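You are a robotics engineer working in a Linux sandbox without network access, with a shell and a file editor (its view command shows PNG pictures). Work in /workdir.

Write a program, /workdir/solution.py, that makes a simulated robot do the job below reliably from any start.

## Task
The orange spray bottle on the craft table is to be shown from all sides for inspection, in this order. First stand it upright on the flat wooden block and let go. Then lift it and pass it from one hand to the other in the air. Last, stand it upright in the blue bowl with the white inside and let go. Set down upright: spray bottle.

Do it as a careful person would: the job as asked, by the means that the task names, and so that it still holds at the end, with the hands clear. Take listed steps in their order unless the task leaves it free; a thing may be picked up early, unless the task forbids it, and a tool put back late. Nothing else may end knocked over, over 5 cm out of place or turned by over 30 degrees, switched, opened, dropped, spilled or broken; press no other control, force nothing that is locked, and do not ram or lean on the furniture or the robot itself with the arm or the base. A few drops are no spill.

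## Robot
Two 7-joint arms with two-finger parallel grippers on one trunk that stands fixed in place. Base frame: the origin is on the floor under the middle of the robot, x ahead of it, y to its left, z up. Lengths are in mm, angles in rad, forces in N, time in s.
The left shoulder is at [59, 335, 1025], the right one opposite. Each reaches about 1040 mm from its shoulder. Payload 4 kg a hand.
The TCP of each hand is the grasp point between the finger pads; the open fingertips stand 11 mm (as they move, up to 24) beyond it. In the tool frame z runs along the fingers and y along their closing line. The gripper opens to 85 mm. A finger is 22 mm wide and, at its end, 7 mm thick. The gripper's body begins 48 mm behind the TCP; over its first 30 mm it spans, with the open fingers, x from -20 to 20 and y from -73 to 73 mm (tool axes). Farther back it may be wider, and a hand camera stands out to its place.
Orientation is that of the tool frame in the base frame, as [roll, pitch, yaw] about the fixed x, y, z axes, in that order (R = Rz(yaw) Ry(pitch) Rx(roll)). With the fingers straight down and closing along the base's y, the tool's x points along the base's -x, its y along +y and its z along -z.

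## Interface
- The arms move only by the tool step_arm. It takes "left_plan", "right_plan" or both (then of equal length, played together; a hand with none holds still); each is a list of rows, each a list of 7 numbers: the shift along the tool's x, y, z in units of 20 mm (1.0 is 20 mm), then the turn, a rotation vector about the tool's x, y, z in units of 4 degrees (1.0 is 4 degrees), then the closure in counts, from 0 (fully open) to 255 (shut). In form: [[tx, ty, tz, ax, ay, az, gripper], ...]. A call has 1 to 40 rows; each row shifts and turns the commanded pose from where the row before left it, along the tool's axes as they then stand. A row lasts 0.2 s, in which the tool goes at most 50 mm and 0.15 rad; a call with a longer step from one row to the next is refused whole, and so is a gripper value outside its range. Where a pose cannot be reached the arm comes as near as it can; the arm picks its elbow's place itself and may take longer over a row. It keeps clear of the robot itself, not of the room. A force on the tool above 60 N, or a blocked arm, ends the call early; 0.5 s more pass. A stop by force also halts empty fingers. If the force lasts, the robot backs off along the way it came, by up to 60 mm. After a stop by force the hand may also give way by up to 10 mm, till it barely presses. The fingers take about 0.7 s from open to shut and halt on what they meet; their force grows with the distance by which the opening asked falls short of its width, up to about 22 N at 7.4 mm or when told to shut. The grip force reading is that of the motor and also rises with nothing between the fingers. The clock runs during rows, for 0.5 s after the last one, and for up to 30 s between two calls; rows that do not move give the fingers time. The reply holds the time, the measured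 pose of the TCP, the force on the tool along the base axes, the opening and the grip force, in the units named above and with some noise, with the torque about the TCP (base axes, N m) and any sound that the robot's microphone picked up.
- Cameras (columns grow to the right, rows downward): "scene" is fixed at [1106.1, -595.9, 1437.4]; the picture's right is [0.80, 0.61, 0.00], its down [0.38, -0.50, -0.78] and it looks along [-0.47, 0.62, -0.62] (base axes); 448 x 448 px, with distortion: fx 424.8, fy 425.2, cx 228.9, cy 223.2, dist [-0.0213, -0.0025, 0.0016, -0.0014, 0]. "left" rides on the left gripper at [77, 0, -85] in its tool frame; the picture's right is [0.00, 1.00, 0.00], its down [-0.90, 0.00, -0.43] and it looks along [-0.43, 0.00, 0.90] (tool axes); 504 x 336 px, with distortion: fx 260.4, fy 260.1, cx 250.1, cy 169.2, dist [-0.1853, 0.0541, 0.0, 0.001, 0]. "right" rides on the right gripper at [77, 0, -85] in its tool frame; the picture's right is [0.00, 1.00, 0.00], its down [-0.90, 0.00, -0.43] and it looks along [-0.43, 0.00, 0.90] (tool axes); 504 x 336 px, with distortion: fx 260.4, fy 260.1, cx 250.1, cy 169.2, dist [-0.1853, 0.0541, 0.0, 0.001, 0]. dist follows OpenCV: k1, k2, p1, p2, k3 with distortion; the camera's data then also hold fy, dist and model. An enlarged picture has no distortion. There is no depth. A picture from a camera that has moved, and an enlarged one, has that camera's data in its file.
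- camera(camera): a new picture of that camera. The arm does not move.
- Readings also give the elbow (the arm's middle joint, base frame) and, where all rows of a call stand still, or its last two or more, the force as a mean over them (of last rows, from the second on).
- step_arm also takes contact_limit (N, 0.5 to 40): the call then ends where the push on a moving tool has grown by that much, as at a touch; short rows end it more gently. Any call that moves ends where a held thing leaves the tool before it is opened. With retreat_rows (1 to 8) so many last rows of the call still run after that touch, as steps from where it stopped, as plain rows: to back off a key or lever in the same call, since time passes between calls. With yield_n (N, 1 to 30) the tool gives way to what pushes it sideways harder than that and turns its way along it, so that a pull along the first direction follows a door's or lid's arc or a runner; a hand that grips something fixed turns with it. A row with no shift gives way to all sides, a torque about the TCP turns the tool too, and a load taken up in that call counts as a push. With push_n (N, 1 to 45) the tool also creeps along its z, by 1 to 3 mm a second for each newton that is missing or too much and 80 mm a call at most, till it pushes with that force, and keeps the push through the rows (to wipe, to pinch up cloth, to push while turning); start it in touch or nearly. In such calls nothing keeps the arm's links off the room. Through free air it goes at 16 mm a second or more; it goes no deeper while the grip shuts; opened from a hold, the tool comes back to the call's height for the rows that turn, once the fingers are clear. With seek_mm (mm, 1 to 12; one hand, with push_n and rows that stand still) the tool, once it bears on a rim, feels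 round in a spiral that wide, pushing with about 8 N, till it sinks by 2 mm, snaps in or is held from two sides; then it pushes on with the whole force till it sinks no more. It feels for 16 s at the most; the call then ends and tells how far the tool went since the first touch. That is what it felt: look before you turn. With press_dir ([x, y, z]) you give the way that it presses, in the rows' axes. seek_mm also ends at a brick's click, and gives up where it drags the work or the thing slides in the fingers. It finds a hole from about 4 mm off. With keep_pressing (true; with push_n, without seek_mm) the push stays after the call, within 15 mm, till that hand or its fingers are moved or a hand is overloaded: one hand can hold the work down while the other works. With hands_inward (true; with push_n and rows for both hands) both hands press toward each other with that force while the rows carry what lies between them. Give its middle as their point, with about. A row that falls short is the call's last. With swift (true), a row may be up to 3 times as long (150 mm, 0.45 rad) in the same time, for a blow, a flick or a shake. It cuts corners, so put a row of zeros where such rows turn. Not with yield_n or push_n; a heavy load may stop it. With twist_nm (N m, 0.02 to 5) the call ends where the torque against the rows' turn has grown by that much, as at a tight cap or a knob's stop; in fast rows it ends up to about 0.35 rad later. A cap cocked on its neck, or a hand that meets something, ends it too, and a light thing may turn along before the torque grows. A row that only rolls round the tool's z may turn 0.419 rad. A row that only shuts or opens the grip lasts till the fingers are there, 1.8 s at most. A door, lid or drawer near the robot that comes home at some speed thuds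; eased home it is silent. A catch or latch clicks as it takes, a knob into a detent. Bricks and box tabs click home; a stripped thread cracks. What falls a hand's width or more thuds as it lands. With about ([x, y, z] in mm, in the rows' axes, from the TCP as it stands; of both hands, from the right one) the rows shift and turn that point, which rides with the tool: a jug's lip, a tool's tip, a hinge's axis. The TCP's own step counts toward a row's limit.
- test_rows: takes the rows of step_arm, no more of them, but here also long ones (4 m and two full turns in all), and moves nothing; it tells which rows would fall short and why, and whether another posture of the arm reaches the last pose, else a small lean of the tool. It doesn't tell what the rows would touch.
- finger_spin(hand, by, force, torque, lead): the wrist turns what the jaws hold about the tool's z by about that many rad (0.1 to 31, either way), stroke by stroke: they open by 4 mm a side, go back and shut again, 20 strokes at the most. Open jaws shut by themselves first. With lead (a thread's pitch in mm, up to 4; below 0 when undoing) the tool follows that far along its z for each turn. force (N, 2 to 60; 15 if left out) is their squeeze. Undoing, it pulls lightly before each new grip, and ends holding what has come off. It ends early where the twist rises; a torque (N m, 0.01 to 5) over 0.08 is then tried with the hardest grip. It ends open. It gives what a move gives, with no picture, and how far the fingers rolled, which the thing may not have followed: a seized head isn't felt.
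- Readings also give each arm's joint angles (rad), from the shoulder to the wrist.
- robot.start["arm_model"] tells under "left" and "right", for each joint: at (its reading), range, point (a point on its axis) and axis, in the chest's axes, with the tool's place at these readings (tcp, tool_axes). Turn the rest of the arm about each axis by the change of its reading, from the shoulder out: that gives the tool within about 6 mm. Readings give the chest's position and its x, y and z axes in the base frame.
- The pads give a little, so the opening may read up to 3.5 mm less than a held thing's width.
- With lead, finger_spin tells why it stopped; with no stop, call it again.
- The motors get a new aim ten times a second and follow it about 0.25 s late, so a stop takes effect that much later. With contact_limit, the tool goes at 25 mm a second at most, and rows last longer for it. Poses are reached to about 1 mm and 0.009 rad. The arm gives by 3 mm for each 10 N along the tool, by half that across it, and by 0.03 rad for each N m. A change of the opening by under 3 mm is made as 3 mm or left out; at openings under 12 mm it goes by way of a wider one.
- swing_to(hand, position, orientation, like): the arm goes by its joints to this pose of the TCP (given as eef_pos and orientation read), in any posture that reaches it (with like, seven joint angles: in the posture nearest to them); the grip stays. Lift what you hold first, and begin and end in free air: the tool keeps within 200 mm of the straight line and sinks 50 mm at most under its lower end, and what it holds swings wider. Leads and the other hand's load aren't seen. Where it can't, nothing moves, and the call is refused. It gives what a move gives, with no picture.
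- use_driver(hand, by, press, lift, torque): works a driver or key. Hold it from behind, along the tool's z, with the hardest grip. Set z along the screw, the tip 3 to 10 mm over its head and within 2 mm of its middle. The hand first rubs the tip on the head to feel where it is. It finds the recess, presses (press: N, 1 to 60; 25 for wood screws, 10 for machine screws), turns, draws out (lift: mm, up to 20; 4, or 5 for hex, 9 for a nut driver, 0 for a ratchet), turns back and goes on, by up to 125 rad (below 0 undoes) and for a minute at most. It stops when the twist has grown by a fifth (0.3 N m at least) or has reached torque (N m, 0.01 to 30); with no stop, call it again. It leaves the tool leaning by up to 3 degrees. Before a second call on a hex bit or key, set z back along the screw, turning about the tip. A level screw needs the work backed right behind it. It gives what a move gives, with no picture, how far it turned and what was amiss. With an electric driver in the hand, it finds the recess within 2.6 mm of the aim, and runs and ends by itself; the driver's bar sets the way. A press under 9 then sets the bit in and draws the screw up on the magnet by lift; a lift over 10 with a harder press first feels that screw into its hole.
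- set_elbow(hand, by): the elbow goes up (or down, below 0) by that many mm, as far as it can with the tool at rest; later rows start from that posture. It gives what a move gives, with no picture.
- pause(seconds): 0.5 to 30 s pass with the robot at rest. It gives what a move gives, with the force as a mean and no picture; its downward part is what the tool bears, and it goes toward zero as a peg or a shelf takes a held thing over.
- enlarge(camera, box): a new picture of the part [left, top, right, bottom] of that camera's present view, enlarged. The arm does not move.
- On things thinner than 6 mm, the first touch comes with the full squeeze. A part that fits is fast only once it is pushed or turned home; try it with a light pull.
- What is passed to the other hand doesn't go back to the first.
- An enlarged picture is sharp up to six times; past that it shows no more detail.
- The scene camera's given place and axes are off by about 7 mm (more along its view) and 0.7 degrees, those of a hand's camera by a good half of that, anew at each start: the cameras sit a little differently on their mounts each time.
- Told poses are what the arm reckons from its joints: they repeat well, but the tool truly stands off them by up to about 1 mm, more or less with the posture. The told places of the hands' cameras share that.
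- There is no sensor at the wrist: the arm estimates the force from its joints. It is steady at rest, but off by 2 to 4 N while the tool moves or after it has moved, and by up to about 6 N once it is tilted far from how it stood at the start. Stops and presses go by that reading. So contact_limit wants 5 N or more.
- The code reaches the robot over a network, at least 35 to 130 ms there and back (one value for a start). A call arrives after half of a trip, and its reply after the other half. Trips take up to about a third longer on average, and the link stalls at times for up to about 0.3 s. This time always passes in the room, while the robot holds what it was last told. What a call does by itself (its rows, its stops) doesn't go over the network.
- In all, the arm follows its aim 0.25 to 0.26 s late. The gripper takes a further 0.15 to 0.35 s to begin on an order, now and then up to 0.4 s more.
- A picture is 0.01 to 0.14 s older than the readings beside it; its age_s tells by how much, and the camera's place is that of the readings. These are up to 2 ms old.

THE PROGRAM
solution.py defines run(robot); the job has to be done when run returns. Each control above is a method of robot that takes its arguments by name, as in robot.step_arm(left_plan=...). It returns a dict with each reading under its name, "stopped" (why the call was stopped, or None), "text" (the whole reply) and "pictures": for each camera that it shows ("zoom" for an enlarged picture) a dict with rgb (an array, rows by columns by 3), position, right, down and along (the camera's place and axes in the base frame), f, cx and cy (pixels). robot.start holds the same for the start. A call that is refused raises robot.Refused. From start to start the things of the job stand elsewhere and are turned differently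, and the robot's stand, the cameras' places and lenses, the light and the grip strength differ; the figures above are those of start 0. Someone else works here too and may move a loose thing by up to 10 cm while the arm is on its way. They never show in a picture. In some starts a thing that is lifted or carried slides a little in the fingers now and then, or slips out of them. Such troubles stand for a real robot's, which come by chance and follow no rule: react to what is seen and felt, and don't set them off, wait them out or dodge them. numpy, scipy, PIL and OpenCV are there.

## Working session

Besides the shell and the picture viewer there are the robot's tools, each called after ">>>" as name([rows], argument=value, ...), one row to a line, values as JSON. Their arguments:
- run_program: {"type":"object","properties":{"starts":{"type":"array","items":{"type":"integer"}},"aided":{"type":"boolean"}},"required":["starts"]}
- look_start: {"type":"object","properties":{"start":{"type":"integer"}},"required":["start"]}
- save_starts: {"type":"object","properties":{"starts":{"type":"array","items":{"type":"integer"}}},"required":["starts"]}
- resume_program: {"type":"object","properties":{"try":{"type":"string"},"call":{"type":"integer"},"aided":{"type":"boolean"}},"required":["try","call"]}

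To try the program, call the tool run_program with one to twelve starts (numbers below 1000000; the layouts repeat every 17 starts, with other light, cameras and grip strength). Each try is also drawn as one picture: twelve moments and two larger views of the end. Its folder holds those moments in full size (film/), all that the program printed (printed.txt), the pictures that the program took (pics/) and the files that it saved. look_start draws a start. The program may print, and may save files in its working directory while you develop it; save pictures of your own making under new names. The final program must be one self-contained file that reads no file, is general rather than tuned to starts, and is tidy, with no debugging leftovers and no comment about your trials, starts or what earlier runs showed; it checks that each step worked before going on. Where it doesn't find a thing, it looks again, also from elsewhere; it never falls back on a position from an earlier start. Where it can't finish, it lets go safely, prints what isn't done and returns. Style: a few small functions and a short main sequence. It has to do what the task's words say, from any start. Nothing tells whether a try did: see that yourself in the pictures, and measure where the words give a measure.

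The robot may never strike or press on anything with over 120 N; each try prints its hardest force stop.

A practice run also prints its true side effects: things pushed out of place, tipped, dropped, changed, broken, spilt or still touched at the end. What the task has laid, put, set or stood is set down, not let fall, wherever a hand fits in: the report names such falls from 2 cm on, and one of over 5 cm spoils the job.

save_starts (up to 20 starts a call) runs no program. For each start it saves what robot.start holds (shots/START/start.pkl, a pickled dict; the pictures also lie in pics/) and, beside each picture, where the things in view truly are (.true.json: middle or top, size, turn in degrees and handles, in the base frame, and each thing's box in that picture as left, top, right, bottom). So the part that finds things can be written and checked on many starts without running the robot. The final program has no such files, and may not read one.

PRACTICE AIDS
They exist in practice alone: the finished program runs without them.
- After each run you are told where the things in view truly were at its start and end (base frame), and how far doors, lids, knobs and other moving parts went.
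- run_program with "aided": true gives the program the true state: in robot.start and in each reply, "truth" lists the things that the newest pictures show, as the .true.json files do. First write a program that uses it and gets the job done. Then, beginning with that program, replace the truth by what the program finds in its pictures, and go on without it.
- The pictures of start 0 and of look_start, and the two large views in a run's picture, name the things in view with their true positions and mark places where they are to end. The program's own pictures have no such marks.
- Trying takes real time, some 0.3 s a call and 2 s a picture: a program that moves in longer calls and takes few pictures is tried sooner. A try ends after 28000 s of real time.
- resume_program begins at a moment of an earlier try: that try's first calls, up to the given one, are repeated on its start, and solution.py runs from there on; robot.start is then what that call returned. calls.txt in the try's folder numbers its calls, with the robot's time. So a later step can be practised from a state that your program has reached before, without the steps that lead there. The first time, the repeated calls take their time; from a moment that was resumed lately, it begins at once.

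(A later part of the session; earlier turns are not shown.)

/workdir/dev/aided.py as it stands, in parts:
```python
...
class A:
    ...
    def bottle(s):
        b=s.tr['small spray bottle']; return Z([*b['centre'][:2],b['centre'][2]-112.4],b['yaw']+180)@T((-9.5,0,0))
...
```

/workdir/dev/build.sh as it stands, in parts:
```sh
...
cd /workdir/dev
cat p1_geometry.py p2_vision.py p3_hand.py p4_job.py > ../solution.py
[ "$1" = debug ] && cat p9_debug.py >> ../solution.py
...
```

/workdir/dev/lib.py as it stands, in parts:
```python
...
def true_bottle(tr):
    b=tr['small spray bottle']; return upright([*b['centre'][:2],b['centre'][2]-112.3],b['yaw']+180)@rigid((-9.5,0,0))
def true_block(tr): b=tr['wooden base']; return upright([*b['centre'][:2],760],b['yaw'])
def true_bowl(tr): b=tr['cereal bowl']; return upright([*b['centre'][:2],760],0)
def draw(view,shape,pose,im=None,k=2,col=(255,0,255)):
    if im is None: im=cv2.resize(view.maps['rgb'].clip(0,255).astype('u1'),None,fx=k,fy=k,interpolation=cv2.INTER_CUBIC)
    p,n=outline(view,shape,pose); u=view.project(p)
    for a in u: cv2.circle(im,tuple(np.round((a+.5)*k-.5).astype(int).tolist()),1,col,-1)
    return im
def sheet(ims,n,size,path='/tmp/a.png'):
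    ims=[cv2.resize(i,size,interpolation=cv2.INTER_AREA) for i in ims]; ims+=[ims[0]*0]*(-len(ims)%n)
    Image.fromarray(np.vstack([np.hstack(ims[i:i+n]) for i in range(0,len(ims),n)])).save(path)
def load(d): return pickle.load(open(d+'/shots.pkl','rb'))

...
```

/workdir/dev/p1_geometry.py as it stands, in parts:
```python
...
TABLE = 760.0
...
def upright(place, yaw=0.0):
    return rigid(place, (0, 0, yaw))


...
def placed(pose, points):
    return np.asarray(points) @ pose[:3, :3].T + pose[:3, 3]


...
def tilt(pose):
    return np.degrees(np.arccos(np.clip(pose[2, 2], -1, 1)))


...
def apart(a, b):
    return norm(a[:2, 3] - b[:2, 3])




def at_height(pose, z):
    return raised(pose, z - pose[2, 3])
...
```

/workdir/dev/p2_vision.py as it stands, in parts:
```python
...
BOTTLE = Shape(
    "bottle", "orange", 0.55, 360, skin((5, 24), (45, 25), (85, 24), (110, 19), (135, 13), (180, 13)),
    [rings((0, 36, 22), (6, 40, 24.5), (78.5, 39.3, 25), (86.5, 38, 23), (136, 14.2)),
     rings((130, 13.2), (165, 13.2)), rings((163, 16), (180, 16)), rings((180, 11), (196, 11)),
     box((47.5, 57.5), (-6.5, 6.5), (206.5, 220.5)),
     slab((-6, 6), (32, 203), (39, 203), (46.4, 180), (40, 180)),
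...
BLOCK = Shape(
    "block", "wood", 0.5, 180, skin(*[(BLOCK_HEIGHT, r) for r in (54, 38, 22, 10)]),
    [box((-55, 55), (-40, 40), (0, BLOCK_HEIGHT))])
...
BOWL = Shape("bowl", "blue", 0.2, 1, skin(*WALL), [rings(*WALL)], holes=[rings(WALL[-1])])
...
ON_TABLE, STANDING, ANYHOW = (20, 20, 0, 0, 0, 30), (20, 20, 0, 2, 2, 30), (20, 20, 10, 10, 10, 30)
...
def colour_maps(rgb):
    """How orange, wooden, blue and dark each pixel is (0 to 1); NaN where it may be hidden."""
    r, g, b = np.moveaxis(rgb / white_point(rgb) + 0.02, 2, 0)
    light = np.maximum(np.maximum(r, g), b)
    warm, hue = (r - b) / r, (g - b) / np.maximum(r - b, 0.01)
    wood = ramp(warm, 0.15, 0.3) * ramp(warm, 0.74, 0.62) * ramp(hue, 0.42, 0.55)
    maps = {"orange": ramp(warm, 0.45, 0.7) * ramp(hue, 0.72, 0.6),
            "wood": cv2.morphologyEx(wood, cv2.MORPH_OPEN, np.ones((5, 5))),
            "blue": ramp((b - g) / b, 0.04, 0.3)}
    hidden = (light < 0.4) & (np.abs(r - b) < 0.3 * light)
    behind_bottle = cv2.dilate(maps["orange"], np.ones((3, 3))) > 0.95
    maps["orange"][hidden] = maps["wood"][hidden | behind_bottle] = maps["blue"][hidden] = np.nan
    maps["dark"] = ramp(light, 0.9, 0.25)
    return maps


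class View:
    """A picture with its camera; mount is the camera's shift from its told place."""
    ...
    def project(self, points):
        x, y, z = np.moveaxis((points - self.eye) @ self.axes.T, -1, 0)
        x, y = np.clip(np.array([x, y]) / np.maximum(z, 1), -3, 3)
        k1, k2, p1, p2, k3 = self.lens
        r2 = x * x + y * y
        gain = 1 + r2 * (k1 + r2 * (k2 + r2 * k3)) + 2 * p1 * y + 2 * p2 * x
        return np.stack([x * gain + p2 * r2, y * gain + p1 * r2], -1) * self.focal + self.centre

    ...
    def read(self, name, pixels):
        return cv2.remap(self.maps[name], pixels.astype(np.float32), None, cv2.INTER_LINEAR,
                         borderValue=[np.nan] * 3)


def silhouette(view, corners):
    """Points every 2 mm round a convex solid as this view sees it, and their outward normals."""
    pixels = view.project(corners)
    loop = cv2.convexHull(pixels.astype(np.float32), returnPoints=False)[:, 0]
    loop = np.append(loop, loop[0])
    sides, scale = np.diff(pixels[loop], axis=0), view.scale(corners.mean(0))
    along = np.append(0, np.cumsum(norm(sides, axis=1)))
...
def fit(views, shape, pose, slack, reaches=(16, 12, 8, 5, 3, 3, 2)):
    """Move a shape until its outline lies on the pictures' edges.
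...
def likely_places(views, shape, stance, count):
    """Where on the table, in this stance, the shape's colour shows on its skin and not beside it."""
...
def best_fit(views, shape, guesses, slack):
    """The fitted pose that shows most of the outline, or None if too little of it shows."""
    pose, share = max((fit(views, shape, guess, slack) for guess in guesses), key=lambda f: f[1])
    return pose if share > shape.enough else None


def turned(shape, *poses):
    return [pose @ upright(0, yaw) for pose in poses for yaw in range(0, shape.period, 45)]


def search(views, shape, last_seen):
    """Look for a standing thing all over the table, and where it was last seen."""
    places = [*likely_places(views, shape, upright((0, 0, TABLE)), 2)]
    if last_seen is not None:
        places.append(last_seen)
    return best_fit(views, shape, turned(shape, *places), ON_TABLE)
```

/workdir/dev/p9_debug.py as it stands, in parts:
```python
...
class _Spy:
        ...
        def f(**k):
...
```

```bash
cd /workdir/dev && cat > t_search.py <<'EOF'
from lib import *
import os
rows=[]
for d in sorted(sum([glob.glob('/workdir/runs/%s_*'%r) for r in sys.argv[1:]],[])):
    S=load(d)
    for i,s in enumerate(S[:-1]):
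        if s['tag'].startswith('survey/find') and s['cam']=='right':
            views=[View(x['pic'],x['mount']) for x in S[i:i+2]]; tr=S[i+1]['truth']
            out=[]
            for shape,t in ((BLOCK,true_block(tr)),(BOWL,true_bowl(tr)),(BOTTLE,true_bottle(tr))):
                res=[]
                for p in likely_places(views,shape,upright((0,0,TABLE)),3):
                    pose,sh=max((fit(views,shape,g,ON_TABLE) for g in turned(shape,p)),key=lambda f:f[1])
                    res.append((apart(pose,t)<25,sh,pose))
                good=max([r[1] for r in res if r[0]],default=0); bad=max([r for r in res if not r[0]],key=lambda r:r[1],default=(0,0,np.eye(4)))
                out.append('%s (%.0f,%.0f) %.2f / %.2f (%.0f,%.0f)'%(shape.name,*t[:2,3],good,bad[1],*bad[2][:2,3]))
            print(os.path.basename(d),s['n'],' | '.join(out),'tilt',tr['small spray bottle']['tilt'])
EOF
time python t_search.py 012 015
```

```text
012_start1 5 block (907,-108) 0.92 / 0.19 (647,13) | bowl (803,299) 0.31 / 0.08 (739,310) | bottle (772,142) 0.88 / 0.47 (796,203) tilt 0
012_start1 35 block (907,-108) 0.00 / 0.32 (843,-49) | bowl (803,299) 0.37 / 0.00 (0,0) | bottle (909,-108) 0.74 / 0.37 (970,-216) tilt 0
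012_start1 39 block (907,-108) 0.00 / 0.35 (860,-51) | bowl (803,299) 0.29 / 0.00 (0,0) | bottle (909,-108) 0.91 / 0.46 (953,-97) tilt 0
012_start1 84 block (907,-108) 0.95 / 0.43 (903,-72) | bowl (803,299) 0.38 / 0.08 (734,230) | bottle (803,300) 0.69 / 0.42 (857,444) tilt 1
012_start11 5 block (887,-142) 0.95 / 0.72 (905,-161) | bowl (749,84) 0.42 / 0.00 (0,0) | bottle (920,-6) 0.76 / 0.49 (965,-59) tilt 0
012_start11 36 block (887,-142) 0.00 / 0.38 (829,-95) | bowl (749,84) 0.41 / 0.00 (0,0) | bottle (887,-147) 0.91 / 0.54 (948,-241) tilt 0
012_start11 82 block (887,-142) 0.95 / 0.61 (909,-163) | bowl (749,84) 0.40 / 0.00 (0,0) | bottle (747,81) 0.77 / 0.43 (777,22) tilt 3
012_start13 5 block (722,-318) 0.93 / 0.58 (724,-352) | bowl (869,248) 0.41 / 0.08 (792,184) | bottle (755,-190) 0.80 / 0.54 (775,-253) tilt 0
012_start13 34 block (722,-318) 0.70 / 0.13 (634,-14) | bowl (869,248) 0.41 / 0.09 (790,186) | bottle (723,-321) 0.85 / 0.58 (736,-385) tilt 0
012_start13 38 block (722,-318) 0.81 / 0.08 (636,114) | bowl (869,248) 0.41 / 0.12 (989,638) | bottle (723,-321) 0.87 / 0.60 (736,-386) tilt 0
012_start13 42 block (722,-318) 0.73 / 0.06 (621,110) | bowl (869,248) 0.41 / 0.12 (986,640) | bottle (723,-321) 0.86 / 0.59 (735,-384) tilt 0
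012_start13 46 block (722,-318) 0.81 / 0.15 (633,-13) | bowl (869,248) 0.39 / 0.12 (991,638) | bottle (723,-321) 0.87 / 0.59 (735,-384) tilt 0
012_start13 50 block (722,-318) 0.74 / 0.10 (637,-13) | bowl (869,248) 0.41 / 0.12 (988,639) | bottle (723,-321) 0.86 / 0.59 (735,-384) tilt 0
012_start13 54 block (722,-318) 0.82 / 0.30 (705,-254) | bowl (869,248) 0.39 / 0.12 (993,637) | bottle (723,-321) 0.87 / 0.59 (736,-385) tilt 0
012_start13 58 block (722,-318) 0.79 / 0.29 (1035,588) | bowl (869,248) 0.39 / 0.08 (790,178) | bottle (723,-321) 0.86 / 0.59 (735,-384) tilt 0
012_start14 5 block (723,-267) 0.94 / 0.22 (628,11) | bowl (755,72) 0.40 / 0.00 (0,0) | bottle (896,-99) 0.76 / 0.36 (929,-167) tilt 0
012_start16 5 block (885,-215) 0.96 / 0.43 (939,-188) | bowl (822,295) 0.37 / 0.00 (0,0) | bottle (849,7) 0.76 / 0.32 (882,59) tilt 0
012_start16 39 block (885,-215) 0.62 / 0.22 (629,0) | bowl (822,295) 0.39 / 0.00 (0,0) | bottle (886,-217) 0.84 / 0.49 (916,-264) tilt 0
012_start16 84 block (885,-215) 0.94 / 0.52 (913,-221) | bowl (822,295) 0.35 / 0.00 (0,0) | bottle (818,277) 0.69 / 0.40 (927,572) tilt 11
012_start16 113 block (885,-215) 0.88 / 0.29 (940,-187) | bowl (791,309) 0.21 / 0.08 (805,208) | bottle (581,528) 0.00 / 0.24 (1023,122) tilt 11
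012_start16 117 block (885,-215) 0.97 / 0.32 (936,-194) | bowl (791,309) 0.14 / 0.01 (717,311) | bottle (645,238) 0.00 / 0.41 (666,41) tilt 15
012_start16 124 block (885,-215) 0.94 / 0.54 (911,-222) | bowl (791,309) 0.37 / 0.00 (0,0) | bottle (-373,301) 0.00 / 0.28 (1037,170) tilt 85
012_start16 128 block (885,-215) 0.97 / 0.32 (936,-193) | bowl (791,309) 0.29 / 0.00 (0,0) | bottle (-373,301) 0.00 / 0.35 (1028,88) tilt 85
012_start16 135 block (885,-215) 0.94 / 0.24 (826,-242) | bowl (791,309) 0.37 / 0.00 (0,0) | bottle (-373,301) 0.00 / 0.30 (1038,165) tilt 85
012_start16 139 block (885,-215) 0.97 / 0.23 (824,-241) | bowl (791,309) 0.28 / 0.00 (0,0) | bottle (-373,301) 0.00 / 0.36 (1028,87) tilt 85
012_start16 146 block (885,-215) 0.93 / 0.52 (914,-221) | bowl (791,309) 0.37 / 0.00 (0,0) | bottle (-373,301) 0.00 / 0.28 (1039,165) tilt 85
012_start16 150 block (885,-215) 0.97 / 0.22 (822,-242) | bowl (791,309) 0.28 / 0.00 (0,0) | bottle (-373,301) 0.00 / 0.36 (1028,88) tilt 85
012_start16 156 block (885,-215) 0.94 / 0.26 (828,-241) | bowl (791,309) 0.37 / 0.00 (0,0) | bottle (-373,301) 0.00 / 0.29 (1037,169) tilt 85
012_start16 160 block (885,-215) 0.97 / 0.32 (938,-194) | bowl (791,309) 0.27 / 0.00 (0,0) | bottle (-373,301) 0.00 / 0.36 (1028,88) tilt 85
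012_start2 5 block (913,35) 0.93 / 0.32 (860,70) | bowl (771,325) 0.37 / 0.00 (0,0) | bottle (756,-4) 0.78 / 0.36 (783,-65) tilt 0
012_start2 37 block (913,35) 0.00 / 0.30 (841,78) | bowl (771,325) 0.38 / 0.00 (0,0) | bottle (915,34) 0.87 / 0.52 (967,-31) tilt 0
012_start2 41 block (913,35) 0.00 / 0.31 (843,81) | bowl (771,325) 0.38 / 0.00 (0,0) | bottle (915,34) 0.87 / 0.52 (967,-31) tilt 0
012_start2 45 block (913,35) 0.00 / 0.28 (860,70) | bowl (771,325) 0.38 / 0.00 (0,0) | bottle (915,34) 0.86 / 0.52 (967,-30) tilt 0
012_start2 49 block (913,35) 0.00 / 0.28 (842,80) | bowl (771,325) 0.39 / 0.00 (0,0) | bottle (915,34) 0.86 / 0.52 (967,-31) tilt 0
012_start2 53 block (913,35) 0.00 / 0.36 (1057,348) | bowl (771,325) 0.39 / 0.00 (0,0) | bottle (915,34) 0.86 / 0.52 (968,-31) tilt 0
012_start2 57 block (913,35) 0.00 / 0.31 (842,78) | bowl (771,325) 0.38 / 0.00 (0,0) | bottle (915,34) 0.86 / 0.52 (967,-31) tilt 0
012_start2 61 block (913,35) 0.00 / 0.28 (859,70) | bowl (771,325) 0.38 / 0.00 (0,0) | bottle (915,34) 0.87 / 0.52 (967,-30) tilt 0
012_start3 5 block (756,-275) 0.91 / 0.40 (1038,383) | bowl (829,120) 0.36 / 0.09 (742,62) | bottle (747,-139) 0.79 / 0.43 (775,-200) tilt 0
012_start3 34 block (756,-275) 0.00 / 0.44 (1026,656) | bowl (829,120) 0.41 / 0.00 (0,0) | bottle (756,-278) 0.84 / 0.56 (790,-365) tilt 0
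012_start3 38 block (756,-275) 0.66 / 0.43 (1026,655) | bowl (829,120) 0.42 / 0.00 (0,0) | bottle (756,-278) 0.84 / 0.55 (798,-395) tilt 0
012_start3 42 block (756,-275) 0.00 / 0.39 (1039,385) | bowl (829,120) 0.43 / 0.00 (0,0) | bottle (756,-278) 0.83 / 0.55 (773,-321) tilt 0
012_start3 46 block (756,-275) 0.61 / 0.42 (1037,381) | bowl (829,120) 0.43 / 0.00 (0,0) | bottle (756,-278) 0.83 / 0.55 (774,-325) tilt 0
012_start3 50 block (756,-275) 0.63 / 0.38 (1037,383) | bowl (829,120) 0.42 / 0.05 (769,82) | bottle (756,-278) 0.83 / 0.55 (798,-395) tilt 0
012_start3 54 block (756,-275) 0.00 / 0.40 (1024,651) | bowl (829,120) 0.42 / 0.00 (0,0) | bottle (756,-278) 0.84 / 0.55 (797,-390) tilt 0
012_start3 58 block (756,-275) 0.61 / 0.44 (1038,381) | bowl (829,120) 0.43 / 0.00 (0,0) | bottle (756,-278) 0.83 / 0.55 (773,-322) tilt 0
012_start8 5 block (744,-233) 0.91 / 0.37 (688,-214) | bowl (841,268) 0.40 / 0.00 (0,0) | bottle (872,35) 0.79 / 0.41 (908,-21) tilt 0
012_start8 35 block (744,-233) 0.71 / 0.14 (625,13) | bowl (841,268) 0.38 / 0.00 (0,0) | bottle (744,-235) 0.84 / 0.54 (764,-307) tilt 0
012_start8 81 block (744,-233) 0.93 / 0.16 (625,10) | bowl (841,268) 0.38 / 0.00 (0,0) | bottle (840,269) 0.63 / 0.45 (874,373) tilt 2
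015_start13 5 block (722,-318) 0.93 / 0.58 (725,-351) | bowl (869,248) 0.41 / 0.08 (792,186) | bottle (755,-190) 0.80 / 0.54 (775,-253) tilt 0
015_start13 44 block (722,-318) 0.82 / 0.13 (634,-14) | bowl (869,248) 0.40 / 0.08 (791,182) | bottle (723,-322) 0.91 / 0.58 (737,-388) tilt 0
015_start13 98 block (722,-318) 0.93 / 0.62 (724,-351) | bowl (869,248) 0.39 / 0.04 (774,207) | bottle (866,266) 0.57 / 0.42 (989,567) tilt 10
015_start13 107 block (722,-318) 0.89 / 0.72 (1049,165) | bowl (869,248) 0.42 / 0.08 (790,177) | bottle (866,266) 0.52 / 0.50 (911,382) tilt 10
015_start13 117 block (722,-318) 0.94 / 0.61 (725,-354) | bowl (869,248) 0.41 / 0.08 (787,175) | bottle (866,266) 0.55 / 0.40 (945,461) tilt 10
015_start13 130 block (722,-318) 0.88 / 0.61 (724,-352) | bowl (869,248) 0.42 / 0.08 (790,176) | bottle (866,266) 0.58 / 0.50 (911,382) tilt 10
015_start13 143 block (722,-318) 0.89 / 0.73 (1048,163) | bowl (869,248) 0.42 / 0.08 (791,178) | bottle (866,266) 0.53 / 0.47 (892,336) tilt 10
015_start13 156 block (722,-318) 0.90 / 0.74 (1048,162) | bowl (869,248) 0.42 / 0.08 (789,183) | bottle (866,266) 0.51 / 0.49 (910,380) tilt 10
015_start14 5 block (723,-267) 0.94 / 0.22 (628,11) | bowl (755,72) 0.40 / 0.00 (0,0) | bottle (896,-99) 0.76 / 0.36 (929,-167) tilt 0
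015_start14 45 block (723,-267) 0.00 / 0.91 (1046,221) | bowl (755,72) 0.41 / 0.00 (0,0) | bottle (724,-271) 0.85 / 0.57 (746,-357) tilt 0
015_start14 49 block (723,-267) 0.00 / 0.87 (1045,208) | bowl (755,72) 0.42 / 0.00 (0,0) | bottle (724,-271) 0.85 / 0.57 (745,-355) tilt 0
015_start14 53 block (723,-267) 0.00 / 0.31 (703,-250) | bowl (755,72) 0.40 / 0.00 (0,0) | bottle (724,-271) 0.89 / 0.56 (745,-355) tilt 0
015_start14 57 block (723,-267) 0.00 / 0.86 (1046,220) | bowl (755,72) 0.42 / 0.00 (0,0) | bottle (724,-271) 0.85 / 0.57 (746,-357) tilt 0
015_start14 61 block (723,-267) 0.00 / 0.31 (703,-250) | bowl (755,72) 0.39 / 0.00 (0,0) | bottle (724,-271) 0.89 / 0.57 (746,-357) tilt 0
015_start14 65 block (723,-267) 0.00 / 0.39 (1037,223) | bowl (755,72) 0.42 / 0.00 (0,0) | bottle (724,-271) 0.85 / 0.56 (745,-354) tilt 0
015_start14 69 block (723,-267) 0.00 / 0.29 (702,-250) | bowl (755,72) 0.40 / 0.00 (0,0) | bottle (724,-271) 0.89 / 0.57 (745,-356) tilt 0
015_start15 5 block (826,-262) 0.83 / 0.64 (835,-289) | bowl (853,228) 0.33 / 0.06 (772,250) | bottle (787,52) 0.78 / 0.36 (810,115) tilt 0
015_start15 46 block (826,-262) 0.00 / 0.31 (845,-245) | bowl (853,228) 0.42 / 0.08 (856,122) | bottle (828,-265) 0.83 / 0.41 (883,-408) tilt 0
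015_start15 101 block (826,-262) 0.87 / 0.64 (835,-287) | bowl (819,222) 0.22 / 0.00 (0,0) | bottle (547,466) 0.00 / 0.21 (615,-8) tilt 14
015_start15 105 block (826,-262) 0.98 / 0.41 (832,-212) | bowl (819,222) 0.36 / 0.00 (0,0) | bottle (658,159) 0.00 / 0.23 (828,-127) tilt 15
015_start15 109 block (826,-262) 0.63 / 0.00 (0,0) | bowl (819,222) 0.35 / 0.05 (778,175) | bottle (674,446) 0.00 / 0.29 (632,584) tilt 14
015_start15 115 block (826,-262) 0.87 / 0.60 (835,-292) | bowl (819,222) 0.42 / 0.08 (742,153) | bottle (646,81) 0.00 / 0.12 (1000,264) tilt 95
015_start15 119 block (826,-262) 0.98 / 0.42 (828,-310) | bowl (819,222) 0.36 / 0.00 (0,0) | bottle (646,81) 0.00 / 0.18 (1012,191) tilt 95
015_start15 123 block (826,-262) 0.92 / 0.39 (844,-289) | bowl (819,222) 0.40 / 0.07 (753,136) | bottle (646,81) 0.00 / 0.11 (1014,271) tilt 95
015_start15 129 block (826,-262) 0.86 / 0.63 (835,-288) | bowl (819,222) 0.42 / 0.08 (739,162) | bottle (646,81) 0.00 / 0.15 (986,650) tilt 95
015_start15 134 block (826,-262) 0.99 / 0.41 (828,-316) | bowl (819,222) 0.36 / 0.00 (0,0) | bottle (646,81) 0.00 / 0.19 (615,134) tilt 95
015_start15 138 block (826,-262) 0.60 / 0.00 (0,0) | bowl (819,222) 0.40 / 0.00 (0,0) | bottle (646,81) 0.00 / 0.13 (994,-30) tilt 95
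015_start15 144 block (826,-262) 0.89 / 0.61 (836,-291) | bowl (819,222) 0.42 / 0.08 (742,161) | bottle (646,81) 0.00 / 0.15 (985,650) tilt 95
015_start15 149 block (826,-262) 0.99 / 0.43 (828,-312) | bowl (819,222) 0.35 / 0.00 (0,0) | bottle (646,81) 0.00 / 0.18 (1017,191) tilt 95
015_start15 153 block (826,-262) 0.60 / 0.00 (0,0) | bowl (819,222) 0.40 / 0.00 (0,0) | bottle (646,81) 0.00 / 0.14 (998,-33) tilt 95
015_start15 159 block (826,-262) 0.89 / 0.64 (836,-288) | bowl (819,222) 0.42 / 0.08 (742,161) | bottle (646,81) 0.00 / 0.12 (1005,263) tilt 95
015_start15 163 block (826,-262) 0.99 / 0.44 (828,-311) | bowl (819,222) 0.36 / 0.00 (0,0) | bottle (646,81) 0.00 / 0.24 (1056,195) tilt 95
015_start15 167 block (826,-262) 0.60 / 0.00 (0,0) | bowl (819,222) 0.40 / 0.00 (0,0) | bottle (646,81) 0.00 / 0.14 (995,-34) tilt 95
015_start15 173 block (826,-262) 0.87 / 0.64 (835,-288) | bowl (819,222) 0.43 / 0.09 (742,160) | bottle (646,81) 0.00 / 0.12 (1004,263) tilt 95
015_start15 177 block (826,-262) 0.99 / 0.43 (828,-313) | bowl (819,222) 0.35 / 0.00 (0,0) | bottle (646,81) 0.00 / 0.22 (1051,199) tilt 95
015_start15 181 block (826,-262) 0.60 / 0.00 (0,0) | bowl (819,222) 0.40 / 0.00 (0,0) | bottle (646,81) 0.00 / 0.12 (1014,-55) tilt 95
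015_start16 5 block (885,-215) 0.96 / 0.24 (827,-242) | bowl (822,295) 0.37 / 0.09 (763,306) | bottle (849,7) 0.75 / 0.32 (882,59) tilt 0
015_start16 45 block (885,-215) 0.46 / 0.15 (636,97) | bowl (822,295) 0.40 / 0.09 (829,197) | bottle (889,-218) 0.82 / 0.49 (953,-330) tilt 0
015_start16 49 block (885,-215) 0.83 / 0.28 (874,-154) | bowl (822,295) 0.33 / 0.00 (0,0) | bottle (889,-218) 0.90 / 0.37 (1025,93) tilt 0
015_start16 64 block (885,-215) 0.55 / 0.12 (635,96) | bowl (822,295) 0.38 / 0.06 (775,252) | bottle (889,-218) 0.83 / 0.52 (956,-339) tilt 0
015_start16 150 block (885,-215) 0.94 / 0.54 (912,-221) | bowl (822,295) 0.37 / 0.09 (757,236) | bottle (825,298) 0.75 / 0.59 (877,454) tilt 4
015_start2 5 block (913,35) 0.94 / 0.32 (860,71) | bowl (771,325) 0.37 / 0.00 (0,0) | bottle (756,-4) 0.78 / 0.35 (783,-65) tilt 0
015_start2 46 block (913,35) 0.00 / 0.37 (1057,347) | bowl (771,325) 0.39 / 0.00 (0,0) | bottle (917,34) 0.85 / 0.49 (967,-33) tilt 0
015_start2 133 block (913,35) 0.92 / 0.35 (1060,346) | bowl (750,358) 0.22 / 0.21 (745,329) | bottle (583,529) 0.00 / 0.18 (910,610) tilt 16
015_start2 137 block (913,35) 0.97 / 0.27 (964,5) | bowl (750,358) 0.00 / 0.00 (652,288) | bottle (656,235) 0.00 / 0.35 (734,278) tilt 14
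015_start2 141 block (913,35) 0.97 / 0.32 (963,-1) | bowl (750,358) 0.28 / 0.00 (0,0) | bottle (743,483) 0.00 / 0.43 (739,622) tilt 14
015_start2 147 block (913,35) 0.95 / 0.27 (858,69) | bowl (750,358) 0.26 / 0.20 (746,330) | bottle (593,518) 0.00 / 0.20 (1038,601) tilt 14
015_start2 151 block (913,35) 0.97 / 0.29 (961,6) | bowl (750,358) 0.22 / 0.01 (806,300) | bottle (884,268) 0.00 / 0.32 (1027,132) tilt 95
015_start2 155 block (913,35) 0.97 / 0.35 (959,4) | bowl (750,358) 0.28 / 0.00 (0,0) | bottle (884,268) 0.00 / 0.17 (1054,283) tilt 95
015_start2 161 block (913,35) 0.96 / 0.25 (856,71) | bowl (750,358) 0.37 / 0.00 (0,0) | bottle (884,268) 0.00 / 0.21 (1048,285) tilt 95
015_start2 165 block (913,35) 0.97 / 0.30 (960,6) | bowl (750,358) 0.22 / 0.01 (807,299) | bottle (884,268) 0.00 / 0.32 (1026,132) tilt 95
015_start2 169 block (913,35) 0.97 / 0.36 (958,4) | bowl (750,358) 0.28 / 0.19 (749,333) | bottle (884,268) 0.00 / 0.17 (1048,284) tilt 95
015_start2 175 block (913,35) 0.96 / 0.28 (862,70) | bowl (750,358) 0.37 / 0.00 (0,0) | bottle (884,268) 0.00 / 0.23 (1047,287) tilt 95
015_start2 179 block (913,35) 0.97 / 0.28 (962,5) | bowl (750,358) 0.21 / 0.00 (805,300) | bottle (884,268) 0.00 / 0.32 (1027,132) tilt 95
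015_start2 183 block (913,35) 0.97 / 0.34 (959,3) | bowl (750,358) 0.29 / 0.00 (0,0) | bottle (884,268) 0.00 / 0.19 (1051,284) tilt 95
015_start2 189 block (913,35) 0.96 / 0.27 (860,70) | bowl (750,358) 0.37 / 0.00 (0,0) | bottle (884,268) 0.00 / 0.21 (1048,288) tilt 95
015_start2 193 block (913,35) 0.97 / 0.29 (959,6) | bowl (750,358) 0.21 / 0.01 (802,300) | bottle (884,268) 0.00 / 0.32 (1026,132) tilt 95
015_start2 197 block (913,35) 0.97 / 0.33 (868,64) | bowl (750,358) 0.30 / 0.00 (0,0) | bottle (884,268) 0.00 / 0.20 (1054,285) tilt 95
015_start2 203 block (913,35) 0.95 / 0.26 (858,72) | bowl (750,358) 0.38 / 0.00 (0,0) | bottle (884,268) 0.00 / 0.20 (1045,289) tilt 95
015_start2 207 block (913,35) 0.97 / 0.24 (970,1) | bowl (750,358) 0.21 / 0.00 (804,299) | bottle (884,268) 0.00 / 0.32 (1027,132) tilt 95
015_start2 211 block (913,35) 0.97 / 0.35 (958,4) | bowl (750,358) 0.28 / 0.00 (0,0) | bottle (884,268) 0.00 / 0.18 (1051,285) tilt 95
015_start3 5 block (756,-275) 0.91 / 0.38 (1039,383) | bowl (829,120) 0.36 / 0.09 (742,63) | bottle (747,-139) 0.78 / 0.43 (775,-199) tilt 0
015_start3 43 block (756,-275) 0.61 / 0.44 (1038,381) | bowl (829,120) 0.43 / 0.00 (0,0) | bottle (757,-277) 0.84 / 0.56 (775,-326) tilt 0
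015_start3 98 block (756,-275) 0.94 / 0.40 (1037,381) | bowl (829,120) 0.42 / 0.08 (748,63) | bottle (833,126) 0.73 / 0.56 (879,230) tilt 5
real	3m17.522s
user	4m0.660s
sys	0m5.527s
```

```bash
cd /workdir/dev && cat > t2.py <<'EOF'
from lib import *
ims=[]
for d,n in (('015_start14',45),('015_start13',107)):
    S=load('/workdir/runs/'+d); i=[s['n'] for s in S].index(n)
    views=[View(x['pic'],x['mount']) for x in S[i:i+2]]
    g=upright((1046,221 if n==45 else 165,760))
    pose,sh=max((fit(views,BLOCK,g,ON_TABLE) for g in turned(BLOCK,g)),key=lambda f:f[1]); print(sh)
    for v in views:
        ims.append(draw(v,BLOCK,pose))
        m=v.maps['wood']; im=np.dstack([np.nan_to_num(m)*255]*3); im[np.isnan(m)]=(0,0,120); ims.append(im.astype('u1'))
sheet(ims,4,(504,336))
EOF
python t2.py
```

```text
0.912096
0.7994275388464464
```

View /tmp/a.png

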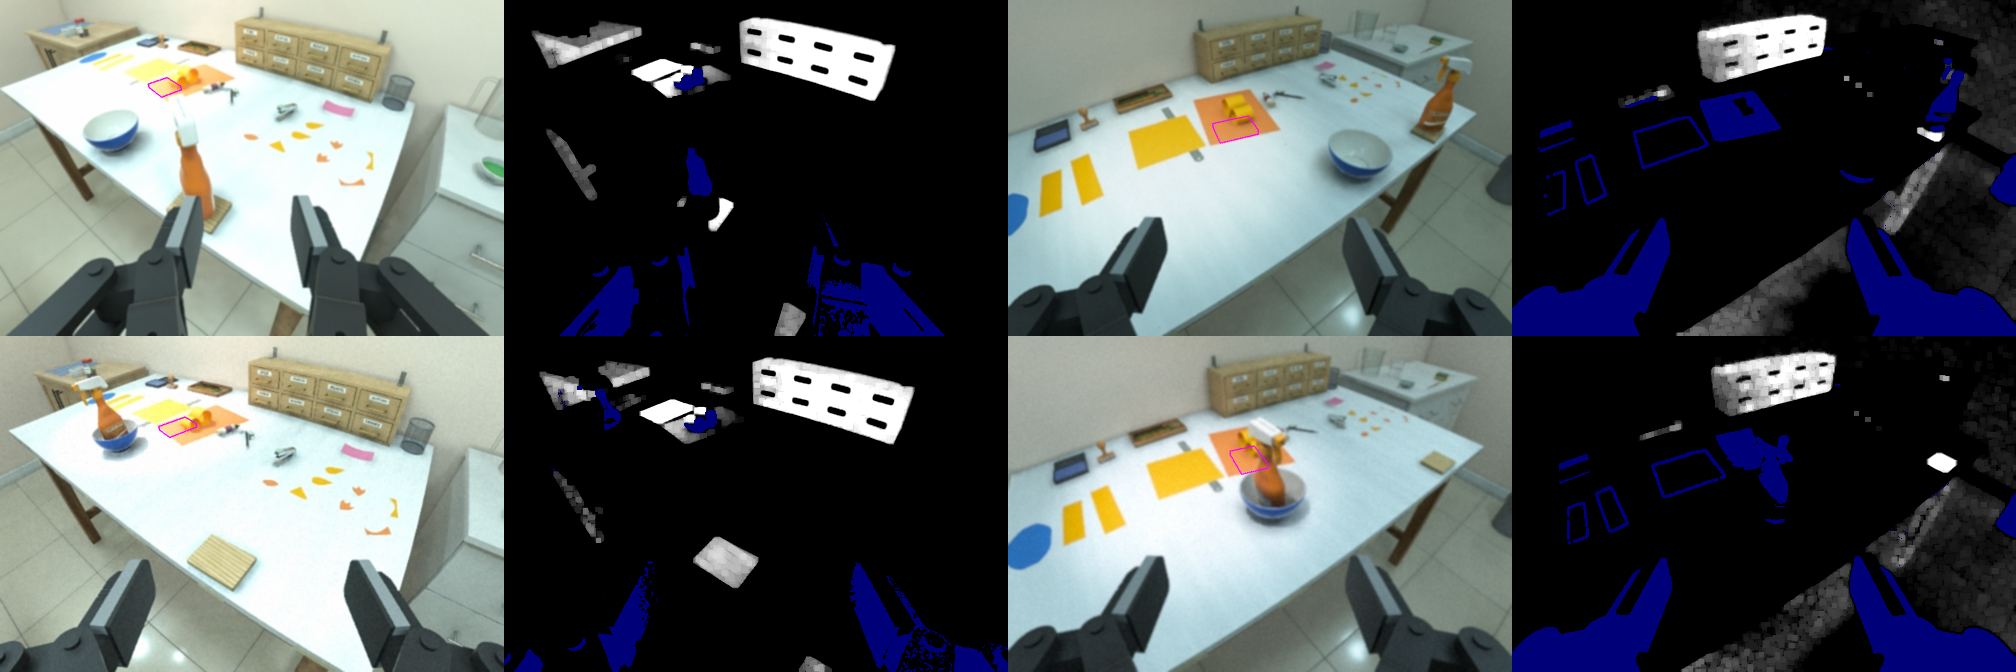

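```bash
cd /workdir/dev && cp -r /workdir/dev /tmp/dev_bak1 && python - <<'EOF'
import re
def sub(f,a,b):
    s=open(f).read(); assert s.count(a)==1,(f,a,s.count(a)); open(f,'w').write(s.replace(a,b))
sub('p1_geometry.py','''    return norm(a[:2, 3] - b[:2, 3])




''','''    return norm(a[:2, 3] - b[:2, 3])


''')
s=open('p2_vision.py').read(); open('p2_vision.py','w').write('\n\n'+s)
sub('p2_vision.py','''    behind_bottle = cv2.dilate(maps["orange"], np.ones((3, 3))) > 0.95
    maps["orange"][hidden] = maps["wood"][hidden | behind_bottle] = maps["blue"][hidden] = np.nan
''','''    behind_bowl = cv2.dilate(maps["blue"], np.ones((3, 3))) > 0.8
    maps["orange"][hidden | behind_bowl] = maps["wood"][hidden] = maps["blue"][hidden] = np.nan
''')
sub('p2_vision.py','''                         borderValue=[np.nan] * 3)
''','''                         borderValue=[np.nan] * 3)

    def hide_behind(self, bottle):
        """Leave open what is behind the bottle."""
        for solid in BOTTLE.parts + BOTTLE.covers:
            pixels = self.project(placed(bottle, solid * (1.1, 1.1, 1)))
            for colour in BLOCK.colour, BOWL.colour:
                cv2.fillConvexPoly(self.maps[colour], cv2.convexHull(pixels.round().astype(np.int32)), np.nan)
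''')
sub('p2_vision.py','''    """Look for a standing thing all over the table, and where it was last seen."""
    places = [*likely_places(views, shape, upright((0, 0, TABLE)), 2)]
    if last_seen is not None:
        places.append(last_seen)
    return best_fit(views, shape, turned(shape, *places), ON_TABLE)''','''    """Look for a standing thing round where it was last seen, then all over the table."""
    places = [*likely_places(views, shape, upright((0, 0, TABLE)), 3)]
    if last_seen is not None:
        nearby = [place for place in places if apart(place, last_seen) < 140]
        found = best_fit(views, shape, turned(shape, last_seen, *nearby[:1]), ON_TABLE)
        if found is not None:
            return found
    return best_fit(views, shape, turned(shape, *places), ON_TABLE)''')
EOF
cat > t_search.py <<'EOF'
from lib import *
import os
from multiprocessing import Pool
def one(d):
    S=load(d); at={}; L=[]; k=0
    for i,s in enumerate(S[:-1]):
        if s['tag'].startswith('survey/find') and s['cam']=='right':
            views=[View(x['pic'],x['mount']) for x in S[i:i+2]]; tr=S[i+1]['truth']; k+=1
            if tr['small spray bottle']['centre'][2]>890 or tr['small spray bottle']['tilt']>20 or k>5: continue
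            out=[]
            for shape,t in ((BOTTLE,true_bottle(tr)),(BLOCK,true_block(tr)),(BOWL,true_bowl(tr))):
                p=search(views,shape,t if k>1 else None)
                if p is None: out.append('NONE'); continue
                out.append('%.2f e%.0f'%(fit(views,shape,p,ON_TABLE,(3,2,2))[1],apart(p,t)))
                if shape is BOTTLE:
                    [v.hide_behind(p) for v in views]
                    if i+3<len(S) and 'measure' in S[i+2]['tag']:
                        vs=[View(x['pic'],x['mount']) for x in S[i+2:i+4]]
                        q,sh=max((fit(vs,BOTTLE,g,ANYHOW) for g in turned(BOTTLE,p)),key=lambda f:f[1])
                        out.append('(meas %.2f tilt %.1f/%d z%.0f)'%(sh,tilt(q),tr['small spray bottle']['tilt'],t[2,3]))
            L.append('%s %d %s'%(os.path.basename(d),s['n'],' | '.join(out)))
    return L
cv2.setNumThreads(1)
for L in Pool(2).map(one,sorted(sum([glob.glob('/workdir/runs/%s*'%r) for r in sys.argv[1:]],[]))): print('\n'.join(L))
EOF
time OMP_NUM_THREADS=1 python t_search.py 015 012_start8 012_start11
```

```text
012_start11 5 0.75 e3 | (meas 0.75 tilt 0.6/0 z760) | 0.95 e4 | 0.44 e2
012_start11 36 0.79 e7 | (meas 0.86 tilt 0.2/0 z774) | 0.95 e6 | 0.40 e2
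012_start11 82 0.87 e1 | (meas 0.91 tilt 2.6/3 z771) | 0.96 e4 | 0.40 e2
012_start8 5 0.79 e2 | (meas 0.73 tilt 0.3/0 z760) | 0.90 e8 | 0.40 e4
012_start8 35 0.83 e7 | (meas 0.89 tilt 0.2/0 z774) | 0.88 e5 | 0.38 e2
012_start8 81 0.76 e4 | (meas 0.81 tilt 1.4/2 z771) | 0.92 e5 | 0.37 e2
015_start13 5 0.80 e1 | (meas 0.81 tilt 0.1/0 z760) | 0.97 e2 | 0.41 e3
015_start13 44 0.91 e1 | (meas 0.88 tilt 0.3/0 z774) | 0.93 e2 | 0.40 e1
015_start13 98 0.71 e6 | (meas 0.76 tilt 9.5/10 z770) | 0.93 e2 | 0.36 e1
015_start13 107 0.70 e7 | (meas 0.76 tilt 19.4/10 z770) | 0.88 e1 | 0.43 e0
015_start13 117 0.71 e6 | (meas 0.76 tilt 9.5/10 z770) | 0.94 e2 | 0.41 e0
015_start14 5 0.76 e6 | (meas 0.76 tilt 0.2/0 z760) | 0.93 e7 | 0.42 e6
015_start14 45 0.84 e8 | (meas 0.90 tilt 0.3/0 z774) | 0.62 e6 | 0.41 e5
015_start14 49 0.84 e8 | (meas 0.90 tilt 0.3/0 z774) | 0.64 e6 | 0.42 e5
015_start14 53 0.88 e8 | (meas 0.90 tilt 0.3/0 z774) | 0.77 e6 | 0.39 e6
015_start14 57 0.84 e8 | (meas 0.90 tilt 0.3/0 z774) | 0.63 e6 | 0.42 e5
015_start15 5 0.78 e1 | (meas 0.91 tilt 0.3/0 z760) | 0.84 e3 | 0.41 e1
015_start15 46 0.83 e3 | (meas 0.93 tilt 0.2/0 z774) | 0.82 e4 | 0.42 e1
015_start16 5 0.75 e3 | (meas 0.79 tilt 0.2/0 z760) | 0.96 e6 | 0.37 e3
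015_start16 45 0.82 e4 | 0.79 e5 | 0.40 e3
015_start16 49 0.90 e3 | (meas 0.88 tilt 0.7/0 z774) | 0.96 e4 | 0.33 e3
015_start16 64 0.83 e3 | (meas 0.90 tilt 0.2/0 z774) | 0.88 e4 | 0.38 e3
015_start16 150 0.87 e1 | (meas 0.84 tilt 2.7/4 z771) | 0.94 e6 | 0.33 e3
015_start2 5 0.78 e1 | (meas 0.89 tilt 0.4/0 z760) | 0.94 e2 | 0.40 e1
015_start2 46 0.84 e0 | (meas 0.84 tilt 0.8/0 z774) | 0.79 e1 | 0.39 e1
015_start3 5 0.79 e4 | (meas 0.84 tilt 0.0/0 z760) | 0.93 e6 | 0.42 e3
015_start3 43 0.83 e10 | (meas 0.86 tilt 0.4/0 z774) | 0.89 e7 | 0.42 e3
015_start3 98 0.90 e1 | (meas 0.85 tilt 4.4/5 z771) | 0.93 e6 | 0.46 e2
real	0m27.709s
user	0m48.871s
sys	0m1.401s
```

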